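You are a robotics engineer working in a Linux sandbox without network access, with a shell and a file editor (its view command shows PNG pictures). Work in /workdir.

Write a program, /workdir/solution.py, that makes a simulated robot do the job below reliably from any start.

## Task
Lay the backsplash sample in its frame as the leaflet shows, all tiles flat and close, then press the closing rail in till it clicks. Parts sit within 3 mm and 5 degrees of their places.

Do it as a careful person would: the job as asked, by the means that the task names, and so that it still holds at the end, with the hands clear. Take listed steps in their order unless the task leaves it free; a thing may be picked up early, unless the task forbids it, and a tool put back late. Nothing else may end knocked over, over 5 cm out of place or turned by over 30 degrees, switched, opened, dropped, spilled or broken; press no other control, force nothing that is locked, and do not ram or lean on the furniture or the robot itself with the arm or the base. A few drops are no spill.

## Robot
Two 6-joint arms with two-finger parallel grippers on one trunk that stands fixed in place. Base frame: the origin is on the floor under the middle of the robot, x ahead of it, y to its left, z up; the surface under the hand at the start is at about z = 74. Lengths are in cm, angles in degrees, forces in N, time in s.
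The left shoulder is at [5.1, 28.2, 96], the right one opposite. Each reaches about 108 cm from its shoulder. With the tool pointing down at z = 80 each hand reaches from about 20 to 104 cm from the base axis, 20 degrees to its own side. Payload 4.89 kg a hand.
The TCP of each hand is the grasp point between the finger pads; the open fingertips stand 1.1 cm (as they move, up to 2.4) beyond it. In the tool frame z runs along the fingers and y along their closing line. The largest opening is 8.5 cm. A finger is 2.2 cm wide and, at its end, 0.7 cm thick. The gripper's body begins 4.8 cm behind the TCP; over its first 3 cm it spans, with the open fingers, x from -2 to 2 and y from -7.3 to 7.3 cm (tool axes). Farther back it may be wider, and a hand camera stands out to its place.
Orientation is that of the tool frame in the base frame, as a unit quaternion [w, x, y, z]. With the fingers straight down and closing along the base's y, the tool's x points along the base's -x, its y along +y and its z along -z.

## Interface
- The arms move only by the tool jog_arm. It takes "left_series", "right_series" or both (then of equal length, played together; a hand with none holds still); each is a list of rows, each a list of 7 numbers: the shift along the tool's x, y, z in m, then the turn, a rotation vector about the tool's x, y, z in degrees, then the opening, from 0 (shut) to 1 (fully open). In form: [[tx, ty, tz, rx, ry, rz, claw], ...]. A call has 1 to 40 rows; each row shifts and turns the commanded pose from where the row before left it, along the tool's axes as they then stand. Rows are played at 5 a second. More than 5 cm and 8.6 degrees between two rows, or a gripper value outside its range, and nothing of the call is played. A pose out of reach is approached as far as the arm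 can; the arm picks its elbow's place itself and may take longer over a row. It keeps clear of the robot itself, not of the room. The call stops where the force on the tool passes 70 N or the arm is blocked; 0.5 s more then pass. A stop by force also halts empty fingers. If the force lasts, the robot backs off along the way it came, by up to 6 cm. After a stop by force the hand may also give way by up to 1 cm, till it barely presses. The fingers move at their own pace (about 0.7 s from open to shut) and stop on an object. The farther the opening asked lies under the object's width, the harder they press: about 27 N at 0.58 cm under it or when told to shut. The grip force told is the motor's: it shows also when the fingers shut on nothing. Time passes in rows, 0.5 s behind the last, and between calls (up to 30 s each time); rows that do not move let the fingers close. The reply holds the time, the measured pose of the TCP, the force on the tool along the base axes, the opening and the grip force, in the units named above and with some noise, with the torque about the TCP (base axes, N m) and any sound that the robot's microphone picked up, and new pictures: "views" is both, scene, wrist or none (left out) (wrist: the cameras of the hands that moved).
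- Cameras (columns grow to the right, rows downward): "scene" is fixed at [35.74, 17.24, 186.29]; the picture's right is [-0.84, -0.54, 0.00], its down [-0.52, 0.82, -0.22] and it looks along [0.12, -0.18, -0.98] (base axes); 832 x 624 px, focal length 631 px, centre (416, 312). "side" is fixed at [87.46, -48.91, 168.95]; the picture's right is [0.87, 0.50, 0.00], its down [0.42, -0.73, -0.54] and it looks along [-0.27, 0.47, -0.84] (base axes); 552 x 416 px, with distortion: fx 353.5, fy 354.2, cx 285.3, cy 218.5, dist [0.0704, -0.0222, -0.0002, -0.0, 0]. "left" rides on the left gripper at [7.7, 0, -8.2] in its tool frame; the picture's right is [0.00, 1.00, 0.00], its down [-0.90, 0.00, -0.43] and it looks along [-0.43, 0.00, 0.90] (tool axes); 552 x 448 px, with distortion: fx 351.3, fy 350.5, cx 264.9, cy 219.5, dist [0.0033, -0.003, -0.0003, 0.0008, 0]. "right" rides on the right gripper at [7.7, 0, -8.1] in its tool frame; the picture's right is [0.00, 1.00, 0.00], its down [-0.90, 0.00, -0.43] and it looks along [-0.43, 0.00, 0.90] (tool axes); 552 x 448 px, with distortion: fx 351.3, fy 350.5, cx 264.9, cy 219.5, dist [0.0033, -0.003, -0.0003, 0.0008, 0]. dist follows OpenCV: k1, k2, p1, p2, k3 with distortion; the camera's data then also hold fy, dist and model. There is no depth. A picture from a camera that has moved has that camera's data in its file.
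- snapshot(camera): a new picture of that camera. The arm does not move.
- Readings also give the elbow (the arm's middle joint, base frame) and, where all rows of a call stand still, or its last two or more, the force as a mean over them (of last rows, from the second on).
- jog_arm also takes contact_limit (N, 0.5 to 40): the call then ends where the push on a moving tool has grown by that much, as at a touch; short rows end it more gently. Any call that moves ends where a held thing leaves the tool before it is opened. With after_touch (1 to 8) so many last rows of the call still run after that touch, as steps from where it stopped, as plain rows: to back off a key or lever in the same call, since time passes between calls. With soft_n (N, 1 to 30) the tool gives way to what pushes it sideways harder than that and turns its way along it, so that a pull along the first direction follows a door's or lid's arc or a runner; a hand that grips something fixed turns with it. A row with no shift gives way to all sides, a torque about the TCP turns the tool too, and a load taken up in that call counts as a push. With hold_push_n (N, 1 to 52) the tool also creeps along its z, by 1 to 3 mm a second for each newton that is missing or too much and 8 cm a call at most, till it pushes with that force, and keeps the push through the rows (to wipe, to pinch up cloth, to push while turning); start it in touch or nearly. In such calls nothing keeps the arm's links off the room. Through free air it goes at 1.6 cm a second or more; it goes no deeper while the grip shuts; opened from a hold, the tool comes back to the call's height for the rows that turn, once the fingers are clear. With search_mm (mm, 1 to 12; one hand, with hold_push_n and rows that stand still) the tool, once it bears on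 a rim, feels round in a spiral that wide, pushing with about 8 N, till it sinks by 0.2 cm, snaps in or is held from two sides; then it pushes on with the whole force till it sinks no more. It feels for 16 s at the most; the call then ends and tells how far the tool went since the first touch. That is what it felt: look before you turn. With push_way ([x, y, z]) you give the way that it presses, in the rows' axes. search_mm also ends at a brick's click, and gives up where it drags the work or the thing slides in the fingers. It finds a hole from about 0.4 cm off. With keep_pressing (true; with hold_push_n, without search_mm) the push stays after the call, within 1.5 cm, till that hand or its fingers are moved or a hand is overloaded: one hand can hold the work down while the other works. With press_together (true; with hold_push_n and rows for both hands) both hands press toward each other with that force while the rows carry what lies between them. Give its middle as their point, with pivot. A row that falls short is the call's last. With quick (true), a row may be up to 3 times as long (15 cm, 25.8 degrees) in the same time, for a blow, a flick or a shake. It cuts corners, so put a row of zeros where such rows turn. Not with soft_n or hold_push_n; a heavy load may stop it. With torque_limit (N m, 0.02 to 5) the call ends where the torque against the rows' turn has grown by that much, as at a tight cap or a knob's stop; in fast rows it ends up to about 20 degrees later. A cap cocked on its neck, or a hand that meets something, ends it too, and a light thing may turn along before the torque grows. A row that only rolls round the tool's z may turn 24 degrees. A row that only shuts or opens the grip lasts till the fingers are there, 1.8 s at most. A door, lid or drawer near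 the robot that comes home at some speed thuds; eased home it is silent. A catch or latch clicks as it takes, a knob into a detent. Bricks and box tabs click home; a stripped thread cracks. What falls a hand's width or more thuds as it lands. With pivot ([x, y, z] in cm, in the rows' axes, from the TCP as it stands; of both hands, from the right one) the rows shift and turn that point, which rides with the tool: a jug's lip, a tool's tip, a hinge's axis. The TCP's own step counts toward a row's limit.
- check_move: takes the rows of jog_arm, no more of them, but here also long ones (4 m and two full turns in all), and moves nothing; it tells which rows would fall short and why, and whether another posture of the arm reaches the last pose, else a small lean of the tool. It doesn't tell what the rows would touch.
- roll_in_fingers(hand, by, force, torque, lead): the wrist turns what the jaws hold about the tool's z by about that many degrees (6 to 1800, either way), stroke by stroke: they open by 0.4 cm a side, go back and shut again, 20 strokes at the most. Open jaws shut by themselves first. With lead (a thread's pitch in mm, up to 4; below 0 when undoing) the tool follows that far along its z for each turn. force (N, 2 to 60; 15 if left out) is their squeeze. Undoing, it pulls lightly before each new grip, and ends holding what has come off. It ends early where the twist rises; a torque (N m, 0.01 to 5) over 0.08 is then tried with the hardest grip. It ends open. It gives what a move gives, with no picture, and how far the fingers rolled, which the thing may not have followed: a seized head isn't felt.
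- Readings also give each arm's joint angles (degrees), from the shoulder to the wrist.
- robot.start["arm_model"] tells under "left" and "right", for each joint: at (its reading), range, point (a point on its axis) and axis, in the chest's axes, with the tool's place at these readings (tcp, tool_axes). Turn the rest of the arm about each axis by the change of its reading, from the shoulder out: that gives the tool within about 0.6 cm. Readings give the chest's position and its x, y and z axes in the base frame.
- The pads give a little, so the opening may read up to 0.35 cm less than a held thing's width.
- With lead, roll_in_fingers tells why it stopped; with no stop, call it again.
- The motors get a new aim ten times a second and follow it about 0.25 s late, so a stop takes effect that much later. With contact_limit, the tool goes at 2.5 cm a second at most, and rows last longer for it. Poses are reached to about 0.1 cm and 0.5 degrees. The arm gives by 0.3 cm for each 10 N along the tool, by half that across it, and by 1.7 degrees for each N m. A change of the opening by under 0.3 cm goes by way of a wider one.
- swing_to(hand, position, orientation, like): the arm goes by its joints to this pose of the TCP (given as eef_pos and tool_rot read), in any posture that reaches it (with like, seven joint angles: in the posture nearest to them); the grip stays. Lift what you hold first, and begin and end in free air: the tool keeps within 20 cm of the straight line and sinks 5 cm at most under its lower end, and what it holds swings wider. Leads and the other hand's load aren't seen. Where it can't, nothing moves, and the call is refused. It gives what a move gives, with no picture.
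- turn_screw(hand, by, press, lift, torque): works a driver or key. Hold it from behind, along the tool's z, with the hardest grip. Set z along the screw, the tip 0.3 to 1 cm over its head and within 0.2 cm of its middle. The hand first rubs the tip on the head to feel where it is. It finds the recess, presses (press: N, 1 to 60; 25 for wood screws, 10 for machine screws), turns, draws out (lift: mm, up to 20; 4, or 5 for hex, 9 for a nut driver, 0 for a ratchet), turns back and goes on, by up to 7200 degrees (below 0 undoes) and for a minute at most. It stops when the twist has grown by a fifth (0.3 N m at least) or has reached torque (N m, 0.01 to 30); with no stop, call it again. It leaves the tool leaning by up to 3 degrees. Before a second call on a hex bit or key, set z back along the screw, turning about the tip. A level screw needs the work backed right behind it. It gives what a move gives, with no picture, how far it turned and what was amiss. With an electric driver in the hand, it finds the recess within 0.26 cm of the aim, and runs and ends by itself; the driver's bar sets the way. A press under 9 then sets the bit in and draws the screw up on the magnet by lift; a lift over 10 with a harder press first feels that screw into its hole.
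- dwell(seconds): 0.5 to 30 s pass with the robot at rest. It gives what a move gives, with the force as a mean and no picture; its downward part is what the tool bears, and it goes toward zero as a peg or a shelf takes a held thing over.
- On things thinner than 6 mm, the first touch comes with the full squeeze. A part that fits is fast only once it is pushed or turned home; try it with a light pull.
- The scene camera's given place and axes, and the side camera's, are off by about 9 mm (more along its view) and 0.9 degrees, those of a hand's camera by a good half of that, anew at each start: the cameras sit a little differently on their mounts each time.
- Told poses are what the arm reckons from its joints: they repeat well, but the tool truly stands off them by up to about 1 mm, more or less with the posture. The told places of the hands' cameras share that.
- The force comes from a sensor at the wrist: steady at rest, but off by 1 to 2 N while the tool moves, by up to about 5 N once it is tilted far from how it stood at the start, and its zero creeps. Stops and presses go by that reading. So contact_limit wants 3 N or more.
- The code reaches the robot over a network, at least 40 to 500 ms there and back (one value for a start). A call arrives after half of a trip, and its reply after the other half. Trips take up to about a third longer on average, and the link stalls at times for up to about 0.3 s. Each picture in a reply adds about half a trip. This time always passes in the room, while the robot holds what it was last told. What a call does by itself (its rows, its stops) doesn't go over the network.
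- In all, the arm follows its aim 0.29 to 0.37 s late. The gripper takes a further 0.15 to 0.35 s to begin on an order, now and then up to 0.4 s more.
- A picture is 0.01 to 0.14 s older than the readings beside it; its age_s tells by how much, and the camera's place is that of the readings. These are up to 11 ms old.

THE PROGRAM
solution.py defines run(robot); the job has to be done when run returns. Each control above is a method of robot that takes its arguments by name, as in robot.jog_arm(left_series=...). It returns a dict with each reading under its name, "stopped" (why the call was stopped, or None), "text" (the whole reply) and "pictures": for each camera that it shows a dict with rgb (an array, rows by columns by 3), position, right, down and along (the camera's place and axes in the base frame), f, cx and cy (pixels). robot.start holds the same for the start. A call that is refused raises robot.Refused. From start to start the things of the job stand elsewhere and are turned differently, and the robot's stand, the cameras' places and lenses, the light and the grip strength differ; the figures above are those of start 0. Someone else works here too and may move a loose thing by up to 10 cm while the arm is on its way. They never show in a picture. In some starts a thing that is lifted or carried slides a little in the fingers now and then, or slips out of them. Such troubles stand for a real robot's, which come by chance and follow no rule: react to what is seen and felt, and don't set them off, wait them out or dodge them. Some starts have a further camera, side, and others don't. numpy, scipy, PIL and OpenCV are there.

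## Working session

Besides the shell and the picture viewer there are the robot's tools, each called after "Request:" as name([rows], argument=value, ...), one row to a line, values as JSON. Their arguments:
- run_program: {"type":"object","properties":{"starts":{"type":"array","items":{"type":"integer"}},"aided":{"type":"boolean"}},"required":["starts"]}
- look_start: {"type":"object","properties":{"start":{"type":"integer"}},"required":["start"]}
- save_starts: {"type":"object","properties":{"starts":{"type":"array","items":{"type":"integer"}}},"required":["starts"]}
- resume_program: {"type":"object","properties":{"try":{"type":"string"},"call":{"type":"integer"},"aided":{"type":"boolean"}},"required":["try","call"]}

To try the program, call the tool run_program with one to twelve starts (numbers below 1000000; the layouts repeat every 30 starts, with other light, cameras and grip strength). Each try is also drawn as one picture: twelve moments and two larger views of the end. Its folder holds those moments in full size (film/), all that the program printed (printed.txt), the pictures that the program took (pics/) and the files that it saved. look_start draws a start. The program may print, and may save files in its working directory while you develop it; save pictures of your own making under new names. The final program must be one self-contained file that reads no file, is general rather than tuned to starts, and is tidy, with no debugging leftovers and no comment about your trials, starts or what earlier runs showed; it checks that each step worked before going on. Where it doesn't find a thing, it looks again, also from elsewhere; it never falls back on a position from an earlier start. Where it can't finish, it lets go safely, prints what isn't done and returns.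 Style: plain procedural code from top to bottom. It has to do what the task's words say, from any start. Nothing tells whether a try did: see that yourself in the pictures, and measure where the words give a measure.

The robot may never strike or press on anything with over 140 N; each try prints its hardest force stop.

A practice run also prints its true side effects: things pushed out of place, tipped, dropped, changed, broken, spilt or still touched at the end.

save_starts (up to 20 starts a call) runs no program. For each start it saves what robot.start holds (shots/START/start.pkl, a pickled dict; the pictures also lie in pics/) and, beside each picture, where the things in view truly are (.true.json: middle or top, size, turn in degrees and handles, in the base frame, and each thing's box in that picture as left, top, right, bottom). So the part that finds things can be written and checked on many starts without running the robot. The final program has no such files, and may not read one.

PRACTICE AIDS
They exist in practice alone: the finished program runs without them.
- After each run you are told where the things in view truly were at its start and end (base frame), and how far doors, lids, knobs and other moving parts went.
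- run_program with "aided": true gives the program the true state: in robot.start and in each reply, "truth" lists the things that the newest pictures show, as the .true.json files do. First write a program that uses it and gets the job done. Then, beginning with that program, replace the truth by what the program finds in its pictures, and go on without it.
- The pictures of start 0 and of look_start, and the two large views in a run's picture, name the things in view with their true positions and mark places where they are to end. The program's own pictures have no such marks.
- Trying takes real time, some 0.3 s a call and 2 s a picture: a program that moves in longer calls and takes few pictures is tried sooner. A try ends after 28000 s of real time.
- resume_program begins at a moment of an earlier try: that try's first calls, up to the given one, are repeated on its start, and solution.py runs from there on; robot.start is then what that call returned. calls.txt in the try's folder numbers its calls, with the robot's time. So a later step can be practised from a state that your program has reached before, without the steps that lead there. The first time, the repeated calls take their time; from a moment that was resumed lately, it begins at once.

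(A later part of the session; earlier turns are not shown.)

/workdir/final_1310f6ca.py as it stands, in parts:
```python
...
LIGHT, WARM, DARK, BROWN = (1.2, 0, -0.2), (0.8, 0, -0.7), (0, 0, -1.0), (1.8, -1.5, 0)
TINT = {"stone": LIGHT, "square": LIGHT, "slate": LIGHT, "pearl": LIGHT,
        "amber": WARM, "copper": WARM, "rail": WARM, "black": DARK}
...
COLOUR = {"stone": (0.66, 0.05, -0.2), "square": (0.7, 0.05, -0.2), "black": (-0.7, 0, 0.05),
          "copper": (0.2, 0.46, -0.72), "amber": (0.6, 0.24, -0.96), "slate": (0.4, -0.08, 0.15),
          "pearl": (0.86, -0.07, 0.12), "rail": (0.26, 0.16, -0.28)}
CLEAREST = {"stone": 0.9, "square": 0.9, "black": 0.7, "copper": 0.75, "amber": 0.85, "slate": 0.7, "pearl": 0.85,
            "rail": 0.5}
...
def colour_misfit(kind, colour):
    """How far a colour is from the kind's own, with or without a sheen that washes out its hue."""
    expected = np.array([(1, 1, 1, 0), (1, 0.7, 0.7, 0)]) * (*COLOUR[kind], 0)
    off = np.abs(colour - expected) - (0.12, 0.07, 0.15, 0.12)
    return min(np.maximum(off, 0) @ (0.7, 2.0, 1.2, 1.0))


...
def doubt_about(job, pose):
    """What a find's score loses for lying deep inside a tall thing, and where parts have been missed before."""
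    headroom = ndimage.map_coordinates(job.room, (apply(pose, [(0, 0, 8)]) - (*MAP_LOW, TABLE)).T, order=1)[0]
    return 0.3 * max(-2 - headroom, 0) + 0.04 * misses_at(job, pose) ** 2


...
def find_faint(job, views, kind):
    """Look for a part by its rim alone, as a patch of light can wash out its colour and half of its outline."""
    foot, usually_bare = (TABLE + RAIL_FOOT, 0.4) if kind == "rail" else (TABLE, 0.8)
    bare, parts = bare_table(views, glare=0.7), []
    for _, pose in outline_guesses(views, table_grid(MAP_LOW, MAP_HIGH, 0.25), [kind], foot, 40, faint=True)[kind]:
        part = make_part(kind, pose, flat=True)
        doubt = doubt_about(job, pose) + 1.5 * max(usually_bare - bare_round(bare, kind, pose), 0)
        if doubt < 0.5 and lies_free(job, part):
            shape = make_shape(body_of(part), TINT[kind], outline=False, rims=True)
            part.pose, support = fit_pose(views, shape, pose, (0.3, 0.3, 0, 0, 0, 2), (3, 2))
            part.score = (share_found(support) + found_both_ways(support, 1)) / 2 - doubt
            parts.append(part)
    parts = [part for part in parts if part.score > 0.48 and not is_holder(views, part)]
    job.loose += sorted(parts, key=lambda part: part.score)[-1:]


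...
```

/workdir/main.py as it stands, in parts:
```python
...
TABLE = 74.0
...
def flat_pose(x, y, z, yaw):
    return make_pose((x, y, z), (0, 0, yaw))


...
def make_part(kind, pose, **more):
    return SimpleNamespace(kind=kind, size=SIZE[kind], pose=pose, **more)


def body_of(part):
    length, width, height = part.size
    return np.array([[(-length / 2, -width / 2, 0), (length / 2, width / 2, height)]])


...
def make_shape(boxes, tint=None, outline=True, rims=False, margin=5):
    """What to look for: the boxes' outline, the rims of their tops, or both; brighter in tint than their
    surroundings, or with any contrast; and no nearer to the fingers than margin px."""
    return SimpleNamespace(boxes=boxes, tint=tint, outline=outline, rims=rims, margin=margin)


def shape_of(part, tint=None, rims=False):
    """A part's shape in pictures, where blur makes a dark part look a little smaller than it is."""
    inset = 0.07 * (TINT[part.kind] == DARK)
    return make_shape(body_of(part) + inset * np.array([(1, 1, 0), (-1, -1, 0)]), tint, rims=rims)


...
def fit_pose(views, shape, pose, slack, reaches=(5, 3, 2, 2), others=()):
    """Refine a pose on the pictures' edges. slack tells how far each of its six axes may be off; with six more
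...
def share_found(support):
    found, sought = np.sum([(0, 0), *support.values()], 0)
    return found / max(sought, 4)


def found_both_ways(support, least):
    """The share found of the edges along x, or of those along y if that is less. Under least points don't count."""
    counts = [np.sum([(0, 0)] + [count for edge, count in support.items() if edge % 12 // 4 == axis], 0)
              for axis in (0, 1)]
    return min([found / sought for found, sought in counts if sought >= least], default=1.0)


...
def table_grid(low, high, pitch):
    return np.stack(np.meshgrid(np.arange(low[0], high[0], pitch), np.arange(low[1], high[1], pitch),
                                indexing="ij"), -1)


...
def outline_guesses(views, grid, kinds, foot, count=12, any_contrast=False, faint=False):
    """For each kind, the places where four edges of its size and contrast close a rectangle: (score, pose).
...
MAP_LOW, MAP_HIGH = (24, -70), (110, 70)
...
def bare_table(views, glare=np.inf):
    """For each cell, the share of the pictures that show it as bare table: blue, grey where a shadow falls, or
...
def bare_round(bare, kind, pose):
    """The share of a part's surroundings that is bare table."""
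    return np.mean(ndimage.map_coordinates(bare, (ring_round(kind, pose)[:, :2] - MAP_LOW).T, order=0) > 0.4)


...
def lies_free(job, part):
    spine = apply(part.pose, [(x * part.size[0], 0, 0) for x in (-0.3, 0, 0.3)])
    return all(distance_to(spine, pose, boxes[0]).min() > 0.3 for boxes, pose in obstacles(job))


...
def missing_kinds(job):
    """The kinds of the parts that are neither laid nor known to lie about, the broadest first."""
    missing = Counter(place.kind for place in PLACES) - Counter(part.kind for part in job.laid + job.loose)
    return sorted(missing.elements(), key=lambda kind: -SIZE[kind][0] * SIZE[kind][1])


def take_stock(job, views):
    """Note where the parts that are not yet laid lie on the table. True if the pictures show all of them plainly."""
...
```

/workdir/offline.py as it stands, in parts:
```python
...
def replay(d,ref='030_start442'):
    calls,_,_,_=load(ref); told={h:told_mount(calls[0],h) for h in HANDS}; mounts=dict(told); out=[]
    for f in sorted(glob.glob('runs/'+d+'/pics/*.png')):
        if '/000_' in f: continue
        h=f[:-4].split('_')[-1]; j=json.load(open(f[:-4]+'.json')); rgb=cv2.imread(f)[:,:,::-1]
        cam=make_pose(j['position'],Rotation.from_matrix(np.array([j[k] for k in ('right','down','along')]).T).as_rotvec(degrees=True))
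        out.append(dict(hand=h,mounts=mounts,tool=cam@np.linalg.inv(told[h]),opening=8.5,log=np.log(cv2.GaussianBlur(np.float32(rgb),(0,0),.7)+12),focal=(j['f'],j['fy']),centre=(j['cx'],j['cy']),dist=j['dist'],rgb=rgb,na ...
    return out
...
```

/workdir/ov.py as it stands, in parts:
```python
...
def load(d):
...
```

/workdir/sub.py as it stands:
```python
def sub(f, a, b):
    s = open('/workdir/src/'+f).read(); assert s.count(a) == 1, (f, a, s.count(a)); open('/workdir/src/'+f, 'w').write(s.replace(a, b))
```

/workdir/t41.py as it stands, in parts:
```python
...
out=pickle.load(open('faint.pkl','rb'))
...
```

```bash
cd /workdir && cat src/a_geometry.py | sed -n 1,143p; cat src/g_run.py; cat t68.py; cat t63.py
```

```text
"""Lay the backsplash sample in its frame and press the closing rail in.

Lengths are in cm, angles in degrees, forces in N. A pose is a 4x4 matrix. The frame's own axes are u (to the
right as the leaflet draws it) and v (toward the label). A part's own origin is the middle of its underside.
"""
from collections import Counter
from contextlib import suppress
from types import SimpleNamespace

import cv2
import numpy as np
from scipy import ndimage
from scipy.optimize import linprog
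from scipy.spatial.transform import Rotation

HANDS = ("left", "right")
TABLE = 74.0

# The frame: board, header, two side walls and label, each a box given by its low and its high corner.
FLOOR, WALL_TOP, FIELD = 1.38, 2.7, 10.03
FRAME = np.array([[(-12, -12.9, 0), (12, 12.9, FLOOR)],
                  [(-12, FIELD, FLOOR), (12, 12.9, WALL_TOP)],
                  [(-12, -FIELD, FLOOR), (-FIELD, FIELD, WALL_TOP)],
                  [(FIELD, -FIELD, FLOOR), (12, FIELD, WALL_TOP)],
                  [(-7.56, 10.68, FLOOR), (7.56, 12.36, WALL_TOP)]])

SIZE = {"stone": (9.98, 4.98, 1.2), "square": (4.98, 4.98, 1.2), "black": (12.98, 1.63, 1.2),
        "copper": (12.98, 1.63, 1.2), "amber": (6.98, 1.63, 1.2), "slate": (6.98, 1.63, 1.2),
        "pearl": (6.98, 1.63, 1.2), "rail": (24, 2.8, 1.6)}

# Weights on log red, green and blue that make a part stand out brighter than the blue table and its shadows.
LIGHT, WARM, DARK, BROWN = (1.2, 0, -0.2), (0.8, 0, -0.7), (0, 0, -1.0), (1.8, -1.5, 0)
TINT = {"stone": LIGHT, "square": LIGHT, "slate": LIGHT, "pearl": LIGHT,
        "amber": WARM, "copper": WARM, "rail": WARM, "black": DARK}

# Each kind's log red over the table's, log red - green and log blue - red; and the edge score of a clear find.
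COLOUR = {"stone": (0.66, 0.05, -0.2), "square": (0.7, 0.05, -0.2), "black": (-0.7, 0, 0.05),
          "copper": (0.2, 0.46, -0.72), "amber": (0.6, 0.24, -0.96), "slate": (0.4, -0.08, 0.15),
          "pearl": (0.86, -0.07, 0.12), "rail": (0.26, 0.16, -0.28)}
CLEAREST = {"stone": 0.9, "square": 0.9, "black": 0.7, "copper": 0.75, "amber": 0.85, "slate": 0.7, "pearl": 0.85,
            "rail": 0.5}
PEGS, RAIL_FOOT = 0.9, 1.6
HOLDER = np.array([(-5.5, -2.5, 0), (5.5, 2.5, RAIL_FOOT)])

# The leaflet's rows from the label on, each from left to right.
PATTERN = (("stone", "stone"), ("black", "amber"), ("slate", "black"), ("copper", "pearl"),
           ("square", "stone", "square"), ("stone", "stone"))
JOINT = 0.015


# ---------------------------------------------------------------- poses

def make_pose(position=(0, 0, 0), turn=(0, 0, 0)):
    pose = np.eye(4)
    pose[:3, :3] = Rotation.from_rotvec(turn, degrees=True).as_matrix()
    pose[:3, 3] = position
    return pose


def flat_pose(x, y, z, yaw):
    return make_pose((x, y, z), (0, 0, yaw))


def moved(pose, step):
    """The pose after a shift (step[:3]) and a turn (step[3:]) along its own axes."""
    return pose @ make_pose(step[:3], step[3:])


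def shifted(pose, shift):
    """The pose after a shift along the base axes."""
    return make_pose(shift) @ pose


def step_between(a, b):
    local = np.linalg.inv(a) @ b
    return np.r_[local[:3, 3], Rotation.from_matrix(local[:3, :3]).as_rotvec(degrees=True)]


def apply(pose, points):
    return np.asarray(points, float) @ pose[:3, :3].T + pose[:3, 3]


def yaw_of(pose):
    return np.degrees(np.arctan2(-pose[0, 1], pose[1, 1]))


def wrap(angle, period=360):
    return (angle + period / 2) % period - period / 2


def tool_down(position, yaw, lean=0):
    """Fingers down. At yaw 0 the camera is on the robot's side; lean swings the fingertips away from it."""
    return flat_pose(*position, yaw) @ make_pose(turn=(0, 180 - lean, 0))


def tip_depth(opening):
    """How far the fingertips stand beyond the TCP."""
    return np.interp(opening, (0, 2.5, 3.85, 5.1, 5.9, 7.25, 8.5), (2.38, 2.37, 2.24, 2.04, 1.87, 1.52, 1.08))


def make_part(kind, pose, **more):
    return SimpleNamespace(kind=kind, size=SIZE[kind], pose=pose, **more)


def body_of(part):
    length, width, height = part.size
    return np.array([[(-length / 2, -width / 2, 0), (length / 2, width / 2, height)]])


def corners(box):
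    return np.array([(x, y, z) for x in box[:, 0] for y in box[:, 1] for z in box[:, 2]])


def distance_to(points, pose, box):
    """Level distance from points to a box's footprint; below zero inside it."""
    local = apply(np.linalg.inv(pose), points)[..., :2]
    out = np.maximum(box[0, :2] - local, local - box[1, :2])
    return np.linalg.norm(np.maximum(out, 0), axis=-1) + np.minimum(out.max(-1), 0)


def list_places():
    """Each part in laying order, with its pose in the frame and whether it closes a row."""
    places, v = [], FIELD
    for row in PATTERN:
        u, width = -FIELD, SIZE[row[0]][1]
        v -= JOINT + width
        for index, kind in enumerate(row):
            length, last = SIZE[kind][0], index == len(row) - 1
            middle = FIELD - length / 2 if last else u + length / 2
            places.append(make_part(kind, flat_pose(middle, v + width / 2, FLOOR, 0), last=last))
            u += length
    return places + [make_part("rail", flat_pose(0, -11.5, FLOOR, 0), last=False)]


PLACES = list_places()


def obstacles(job):
    """The frame and all known parts, as (boxes, pose)."""
    return ([(FRAME, job.frame)] + [(body_of(part), job.frame @ part.pose) for part in job.laid]
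            + [(body_of(part), part.pose) for part in job.loose])


# ---------------------------------------------------------------- the job

def get_bearings(job):
    """Find the frame, the things that stand round it and the parts."""
    for hand in HANDS:
        rise(job, hand, TABLE + 36 - job.aim[hand][2, 3], 4.0)
    views = survey(job, LOW_SPOTS + HIGH_SPOTS)
    if not locate_frame(job, views) and not locate_frame(job, views + survey(job, OTHER_SPOTS)):
        raise Stuck("the frame was not found")
    heights = measure_heights(views)
    map_room(job, heights)
    if not take_stock(job, views):
        look_again(job)
    map_room(job, heights)


def fill_place(job, place):
    """Fetch a part and fit it in its place, starting over where it is lost or does not go in."""
    fit = fit_rail if place.kind == "rail" else lay_tile
    for attempt in range(12):
        checkpoint(job)
        try:
            if fetch(job, place) and fit(job, place, attempt):
                job.laid.append(place)
                return
        except Lost as lost:
            recover(job, place.kind, lost.args[0])
    raise Stuck(f"the {place.kind} part could not be got into its place")


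def withdraw(job):
    """Set down what is still held and take both hands clear."""
    if job.held:
        with suppress(Lost):
            put_down(job, PLACES[len(job.laid)])
    for hand in HANDS:
        rise(job, hand, max(TABLE + 12 - job.aim[hand][2, 3], 0))
        park(job, hand)


def run(robot):
    start = robot.start
    job = SimpleNamespace(robot=robot, reading=start, hand=None, held=None, frame=None, room=None, holder=None,
                          loose=[], laid=[], missed=[], sounds=[],
                          aim={hand: tool_pose(start, hand) for hand in HANDS},
                          claw={hand: 1.0 for hand in HANDS},
                          mounts={hand: told_mount(start, hand) for hand in HANDS})
    try:
        get_bearings(job)
        for place in PLACES:
            fill_place(job, place)
        print("All tiles are laid and the rail has clicked in.")
    except (Stuck, robot.Refused) as reason:
        print(f"Stopped: {reason}. Not done:", ", ".join(place.kind for place in PLACES[len(job.laid):]))
    withdraw(job)
from ov import *
import main
main.note=lambda *a,**k:None
def mis(c,lee,wb):
    e=np.array([(1,1,1,0),(1,.7,.7,0)])*(*COLOUR['black'],0)
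    return min(np.maximum(np.abs(c-e)-lee,0)@(.7,2,1.2,wb))
R=[r for r in pickle.load(open('/tmp/all.pkl','rb')) if r['kind']=='black']+[dict(run='502',kind='black',true=True,at=np.array([88,-35.5]),edge=.85,doubt=0,bare=1,c=np.array([-.37,.13,-.27,.03]))]
OPT=[((.12,.07,.15,.12),1),((.25,.1,.22,.11),4),((.25,.1,.22,.1),5),((.3,.12,.25,.1),6)]
for lee,wb in OPT:
    S=lambda r:r['edge']-r['doubt']-mis(r['c'],lee,wb)-.8*max(.7-r['bare'],0)
    f=sorted((r for r in R if not r['true']),key=lambda r:-S(r))
    print(lee,wb,'true low',np.array(sorted(S(r) for r in R if r['true'])[:6]),'502: %.2f'%S(R[-1]),'false high',np.array([S(r) for r in f[:6]]),f[0]['at'],f[0]['c'])
for d in sorted(glob.glob('runs/0[23]*_*')):
    if not glob.glob(d+'/log.pkl'): continue
    calls,notes,T,view=load(d)
    for a,b in zip(notes,notes[1:]):
        if a.get('fallen',[0])[0]=='black' and 'parts' in b and b['parts']:
            try: V=[view(i,a['mounts']) for i in a['fallen'][2]]
            except Exception: continue
            P=sorted(b['parts'],key=lambda p:-p.score); best=P[0]; out=[]
            for lee,wb in OPT[:1]+OPT[2:3]:
                sc=[]
                for p in P:
                    c=colour_of(V,'black',p.pose); c[0]=max(-.7,c[0]-.3); sc.append(p.score+(mis(c,*OPT[0])-mis(c,lee,wb))/2)
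                other=[s for s,p in zip(sc,P) if np.linalg.norm((p.pose-best.pose)[:2,3])>2]
                out.append('%.2f/%.2f'%(sc[0],max(other or [0])))
            print(d[5:],a['text'][:5],best.pose[:3,3].round(0),'blotch %.2f'%colour_of(V,'black',best.pose)[3],*out)
from offline import *
V=replay('035_start502'); job,H=bearings(V,flat_pose(64.6,-4.8,74,-90))
pickle.dump((job,H,V[0]['mounts']),open('/tmp/j502.pkl','wb'))
grid=table_grid(MAP_LOW,MAP_HIGH,.25); p0=flat_pose(87.9,-35.5,74,138)
for name,W in (('first',V[:14]),('low',V[22:28]),('low+other',V[22:38])):
    bare=bare_table(W); print(name)
    for s,p in outline_guesses(W,grid,['black'],TABLE)['black'][:6]:
        c=colour_of(W,'black',p); print('  ',p[:2,3],'edge %.2f'%(s/.7),c,'mis %.2f doubt %.2f bare %.2f'%(colour_misfit('black',c),doubt_about(job,p),bare_round(bare,'black',p)))
    bare=bare_table(W,glare=.7)
    for s,p in outline_guesses(W,grid,['black'],TABLE,40,faint=True)['black']:
        if np.linalg.norm((p-p0)[:2,3])<3:
            part=make_part('black',p,flat=True); shape=make_shape(body_of(part),DARK,outline=False,rims=True)
            q,sup=fit_pose(W,shape,p,(.3,.3,0,0,0,2),(3,2)); print('   faint',p[:2,3],s,'doubt',doubt_about(job,p),'bare',bare_round(bare,'black',p),share_found(sup),found_both_ways(sup,1),sup)
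print(H[56:72,26:44][::-1,::-1])
g=table_grid((74,-50),(100,-22),.1)
ims=[np.uint8(np.clip(1.6*(np.exp(from_above(v,g,75.2)[0])-12)*(from_above(v,g,75.2)[1]>0)[...,None],0,255))[::-1,::-1].copy() for v in V[:14]+V[22:38] if (from_above(v,g,75.2)[1]>0).mean()>0.1]
sheet(ims,5,1)
```

```bash
cd /workdir && cat > /tmp/e1.py <<'EOF'
from sub import sub
sub('d_finding', '''def colour_misfit(kind, colour):
    """How far a colour is from the kind's own, with or without a sheen that washes out its hue."""
    expected = np.array([(1, 1, 1, 0), (1, 0.7, 0.7, 0)]) * (*COLOUR[kind], 0)
    off = np.abs(colour - expected) - (0.12, 0.07, 0.15, 0.12)
    return min(np.maximum(off, 0) @ (0.7, 2.0, 1.2, 1.0))
''', '''def colour_misfit(kind, colour, afar=False):
    """How far a colour is from the kind's own, with or without a sheen that washes out its hue.
    From afar, black has little colour of its own and is better told by its plainness."""
    expected = np.array([(1, 1, 1, 0), (1, 0.7, 0.7, 0)]) * (*COLOUR[kind], 0)
    leeway, weights = (0.12, 0.07, 0.15, 0.12), (0.7, 2.0, 1.2, 1.0)
    if afar and TINT[kind] == DARK:
        leeway, weights = (0.3, 0.12, 0.25, 0.1), (0.7, 2.0, 1.2, 6.0)
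    return min(np.maximum(np.abs(colour - expected) - leeway, 0) @ weights)
''')
sub('d_finding', "score / CLEAREST[kind] - colour_misfit(kind, colour) - doubt_about(job, pose)", "score / CLEAREST[kind] - colour_misfit(kind, colour, afar=True) - doubt_about(job, pose)")
EOF
cat sub.py; cat build.sh; cat offline.py; cat ov.py
```

```text
def sub(f, a, b):
    s = open('/workdir/src/'+f).read(); assert s.count(a) == 1, (f, a, s.count(a)); open('/workdir/src/'+f, 'w').write(s.replace(a, b))
#!/bin/bash
# build.sh [final | experiment-file]
cd /workdir; cat src/[a-y]_*.py > main.py
if [ "$1" = final ]; then python3 strip.py; else cat main.py dev_tail.py $1 > solution.py; fi
"""views from a run's saved pictures (final builds keep no log)"""
import json
from ov import *
import main
main.note=lambda *a,**k:None
def replay(d,ref='030_start442'):
    calls,_,_,_=load(ref); told={h:told_mount(calls[0],h) for h in HANDS}; mounts=dict(told); out=[]
    for f in sorted(glob.glob('runs/'+d+'/pics/*.png')):
        if '/000_' in f: continue
        h=f[:-4].split('_')[-1]; j=json.load(open(f[:-4]+'.json')); rgb=cv2.imread(f)[:,:,::-1]
        cam=make_pose(j['position'],Rotation.from_matrix(np.array([j[k] for k in ('right','down','along')]).T).as_rotvec(degrees=True))
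        out.append(dict(hand=h,mounts=mounts,tool=cam@np.linalg.inv(told[h]),opening=8.5,log=np.log(cv2.GaussianBlur(np.float32(rgb),(0,0),.7)+12),focal=(j['f'],j['fy']),centre=(j['cx'],j['cy']),dist=j['dist'],rgb=rgb,name=f.split('/')[-1][:-4]))
    return out
def bearings(V,frame):
    for h,vs in (('right',V[14:18]),('left',V[18:22])):
        frame,s=calibrate(vs,[v for v in V[:14] if v['hand']==h],frame); print(h,share_found(s))
    job=SimpleNamespace(frame=frame,laid=[],loose=[],missed=[]); H=measure_heights(V[:14]); map_room(job,H)
    return job,H
"""ov.py RUN PATTERN [cols] [scale] : overlays of notes whose text matches"""
import sys,re,pickle,glob
from main import *
from show import sheet
np.set_printoptions(precision=2,suppress=True,linewidth=200)
def load(d):
    d=d if d.startswith('runs/') else 'runs/'+d
    calls,notes,T=pickle.load(open(d+'/log.pkl','rb'))
    files=[f for f in sorted(glob.glob(d+'/pics/*.png')) if '/000_' not in f]; idx=[i for i,c in enumerate(calls) if i and c['pictures']]; files=dict(zip(idx[::-1],files[::-1]))
    def view(i,mounts):
        r=dict(calls[i]); h=[c for c in r['pictures'] if c in HANDS][0]
        rgb=cv2.imread(files[i])[:,:,::-1]
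        r['pictures']={h:dict(r['pictures'][h],rgb=rgb)}
        v=make_view(r,h,dict(mounts)); v['rgb']=rgb; v['call']=i
        return v
    return calls,notes,T,view
def draw(v,fits,others=(),up=1,gain=True,text=''):
    im=v['rgb'].astype('f')
    if gain: im=255*(im/255)**0.75
    im=cv2.resize(im.astype(np.uint8),None,fx=up,fy=up,interpolation=cv2.INTER_CUBIC)
    m=cv2.resize(unhidden(v),im.shape[1::-1]); cs,_=cv2.findContours((m<.5).astype(np.uint8),cv2.RETR_LIST,cv2.CHAIN_APPROX_SIMPLE); cv2.drawContours(im,cs,-1,(255,255,0),1)
    for (b,p),c in zip(fits,[(0,255,0),(255,0,255),(0,255,255),(255,0,0)]*5):
        pts,_,_=outline_points(v,b if hasattr(b,'boxes') else make_shape(b),p,others)
        if len(pts):
            for x,y in (project(v,apply(p,pts))+.5)*up-.5: cv2.circle(im,(int(x*16),int(y*16)),16,c,-1,cv2.LINE_AA,4)
    cv2.putText(im,text,(4,16),0,.5,(255,255,255),1)
    return im
if __name__=='__main__':
    ims=[]
    for d in sys.argv[1].split(','):
        calls,notes,T,view=load(d); by={}
        for n in notes:
            if n['call'] is not None and re.search(sys.argv[2],n['text']): by.setdefault(n['call'],[]).append(n)
        for c,ns in by.items():
            ims.append(draw(view(c,ns[0]['mounts']),sum([n.get('fits',[]) for n in ns],[]),sum([list(n.get('others',[])) for n in ns],[]),text=d[-7:]+' '+ns[0]['text'][:40]))
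    sheet(ims[:12],int(sys.argv[3]) if len(sys.argv)>3 else 3,float(sys.argv[4]) if len(sys.argv)>4 else 1)
```

```bash
cd /workdir && sed -i "s/'d_finding'/'d_finding.py'/" /tmp/e1.py && cp -r src src_v4_bak 2>/dev/null; PYTHONPATH=. python3 /tmp/e1.py && cat src/[a-y]_*.py > main.py && cat > t69.py <<'EOF'
from offline import *
V=replay('035_start502'); job,H,m=pickle.load(open('/tmp/j502.pkl','rb'))
for v in V: v['mounts']=m
for name,W in (('first',V[:14]),('low',V[22:28]),('low+other',V[22:38])):
    r=take_stock(job,W); print(name,r,missing_kinds(job),[(p.kind,p.pose[:2,3].round(1).tolist(),round(float(p.score),2)) for p in job.loose if p.kind=='black'])
grid=table_grid(MAP_LOW,MAP_HIGH,.25); p0=flat_pose(87.9,-35.5,74,138)
job.loose=[p for p in job.loose if not(p.kind=='black' and np.linalg.norm((p.pose-p0)[:2,3])<3)]
for name,W in (('low',V[22:28]),('low+other',V[22:38])):
    bare=bare_table(W,glare=.7); out=[]
    for s,p in outline_guesses(W,grid,['black'],TABLE,40,faint=True)['black']:
        part=make_part('black',p,flat=True)
        doubt=doubt_about(job,p)+1.5*max(.8-bare_round(bare,'black',p),0)
        if doubt<.5 and lies_free(job,part):
            row=[]
            for shape in (make_shape(body_of(part),DARK,outline=False,rims=True),shape_of(part,DARK)):
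                q,sup=fit_pose(W,shape,p,(.3,.3,0,0,0,2),(3,2)); row+=[share_found(sup),found_both_ways(sup,1),found_both_ways(sup,3)]
            out.append((p[:2,3],doubt,np.array(row)))
    print(name)
    for o in sorted(out,key=lambda o:-o[2][3])[:5]: print('  ',*o)
EOF
python3 t69.py
```

```text
first True [] [('black', [63.8, -25.5], 0.8), ('black', [88.0, -35.5], 0.79)]
low True [] [('black', [88.0, -35.2], 0.77), ('black', [63.8, -25.5], 0.76)]
low+other True [] [('black', [63.8, -25.8], 0.96), ('black', [88.0, -35.2], 0.75)]
low
   [ 87.75 -35.25] 0.0 [0.55 0.55 0.55 0.88 0.88 0.88]
   [63.   59.75] 0.45000000000000007 [0.31 0.31 0.31 0.56 0.56 0.56]
   [66.   22.75] 0.0 [0.51 0.5  0.51 0.42 0.41 0.41]
   [ 88.25 -13.75] 0.38863636363636367 [0.39 0.39 0.39 0.32 0.32 0.32]
   [ 85.25 -20.  ] 0.38181818181818195 [0.35 0.35 0.35 0.3  0.3  0.3 ]
low+other
   [ 88.   -35.25] 0.0 [0.58 0.   0.59 0.77 0.77 0.77]
   [49.75 23.25] 0.040909090909091006 [0.5  0.2  0.2  0.52 0.52 0.52]
   [ 61.  -49.5] 0.31363636363636366 [0.54 0.5  0.54 0.42 0.42 0.42]
   [ 53.25 -66.5 ] 0.38181818181818195 [0.43 0.43 0.43 0.41 0.41 0.41]
   [48.25  6.  ] 0.040909090909091006 [0.29 0.   0.   0.37 0.   0.37]
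```

```bash
cd /workdir && cat > /tmp/e2.py <<'EOF'
from sub import sub
sub('d_finding.py', '''    """Look for a part by its rim alone, as a patch of light can wash out its colour and half of its outline."""
''', '''    """Look for a part by its edges alone, as a patch of light can wash out its colour. Such light spares only the
    rim of a bright part, but the whole outline of a dark one."""
''')
sub('d_finding.py', '''            shape = make_shape(body_of(part), TINT[kind], outline=False, rims=True)
''', '''            rim = make_shape(body_of(part), TINT[kind], outline=False, rims=True)
            shape = shape_of(part, DARK) if TINT[kind] == DARK else rim
''')
EOF
PYTHONPATH=. python3 /tmp/e2.py && ./build.sh final && diff final_1310f6ca.py solution.py; python3 -m pyflakes solution.py 2>&1 | head; awk 'length>120' solution.py | wc -l; md5sum solution.py
cat > t70.py <<'EOF'
from offline import *
V=replay('035_start502'); job,H,m=pickle.load(open('/tmp/j502.pkl','rb'))
for v in V: v['mounts']=m
for W in (V[22:28],V[22:38]):
    take_stock(job,W); p0=flat_pose(87.9,-35.5,74,138)
    job.loose=[p for p in job.loose if p.kind!='black']
    for k in missing_kinds(job): find_faint(job,W,k)
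    print([(p.kind,p.pose[:2,3].round(1).tolist(),round(float(p.score),2)) for p in job.loose if p.kind=='black'])
EOF
python3 t70.py
```

```text
853,854c853,855
< def colour_misfit(kind, colour):
<     """How far a colour is from the kind's own, with or without a sheen that washes out its hue."""
---
> def colour_misfit(kind, colour, afar=False):
>     """How far a colour is from the kind's own, with or without a sheen that washes out its hue.
>     From afar, black has little colour of its own and is better told by its plainness."""
856,857c857,860
<     off = np.abs(colour - expected) - (0.12, 0.07, 0.15, 0.12)
<     return min(np.maximum(off, 0) @ (0.7, 2.0, 1.2, 1.0))
---
>     leeway, weights = (0.12, 0.07, 0.15, 0.12), (0.7, 2.0, 1.2, 1.0)
>     if afar and TINT[kind] == DARK:
>         leeway, weights = (0.3, 0.12, 0.25, 0.1), (0.7, 2.0, 1.2, 6.0)
>     return min(np.maximum(np.abs(colour - expected) - leeway, 0) @ weights)
906c909
<             score = score / CLEAREST[kind] - colour_misfit(kind, colour) - doubt_about(job, pose)
---
>             score = score / CLEAREST[kind] - colour_misfit(kind, colour, afar=True) - doubt_about(job, pose)
921c924,925
<     """Look for a part by its rim alone, as a patch of light can wash out its colour and half of its outline."""
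---
>     """Look for a part by its edges alone, as a patch of light can wash out its colour. Such light spares only the
>     rim of a bright part, but the whole outline of a dark one."""
928c932,933
<             shape = make_shape(body_of(part), TINT[kind], outline=False, rims=True)
---
>             rim = make_shape(body_of(part), TINT[kind], outline=False, rims=True)
>             shape = shape_of(part, DARK) if TINT[kind] == DARK else rim
python3.13: No module named pyflakes
0
1f3e0737ea81c09aec49124ed3b6bb0d  solution.py
[('black', [87.7, -35.3], 0.88), ('black', [63.6, -26.8], 0.73)]
[('black', [87.9, -35.4], 0.77), ('black', [63.7, -25.8], 0.68)]
```

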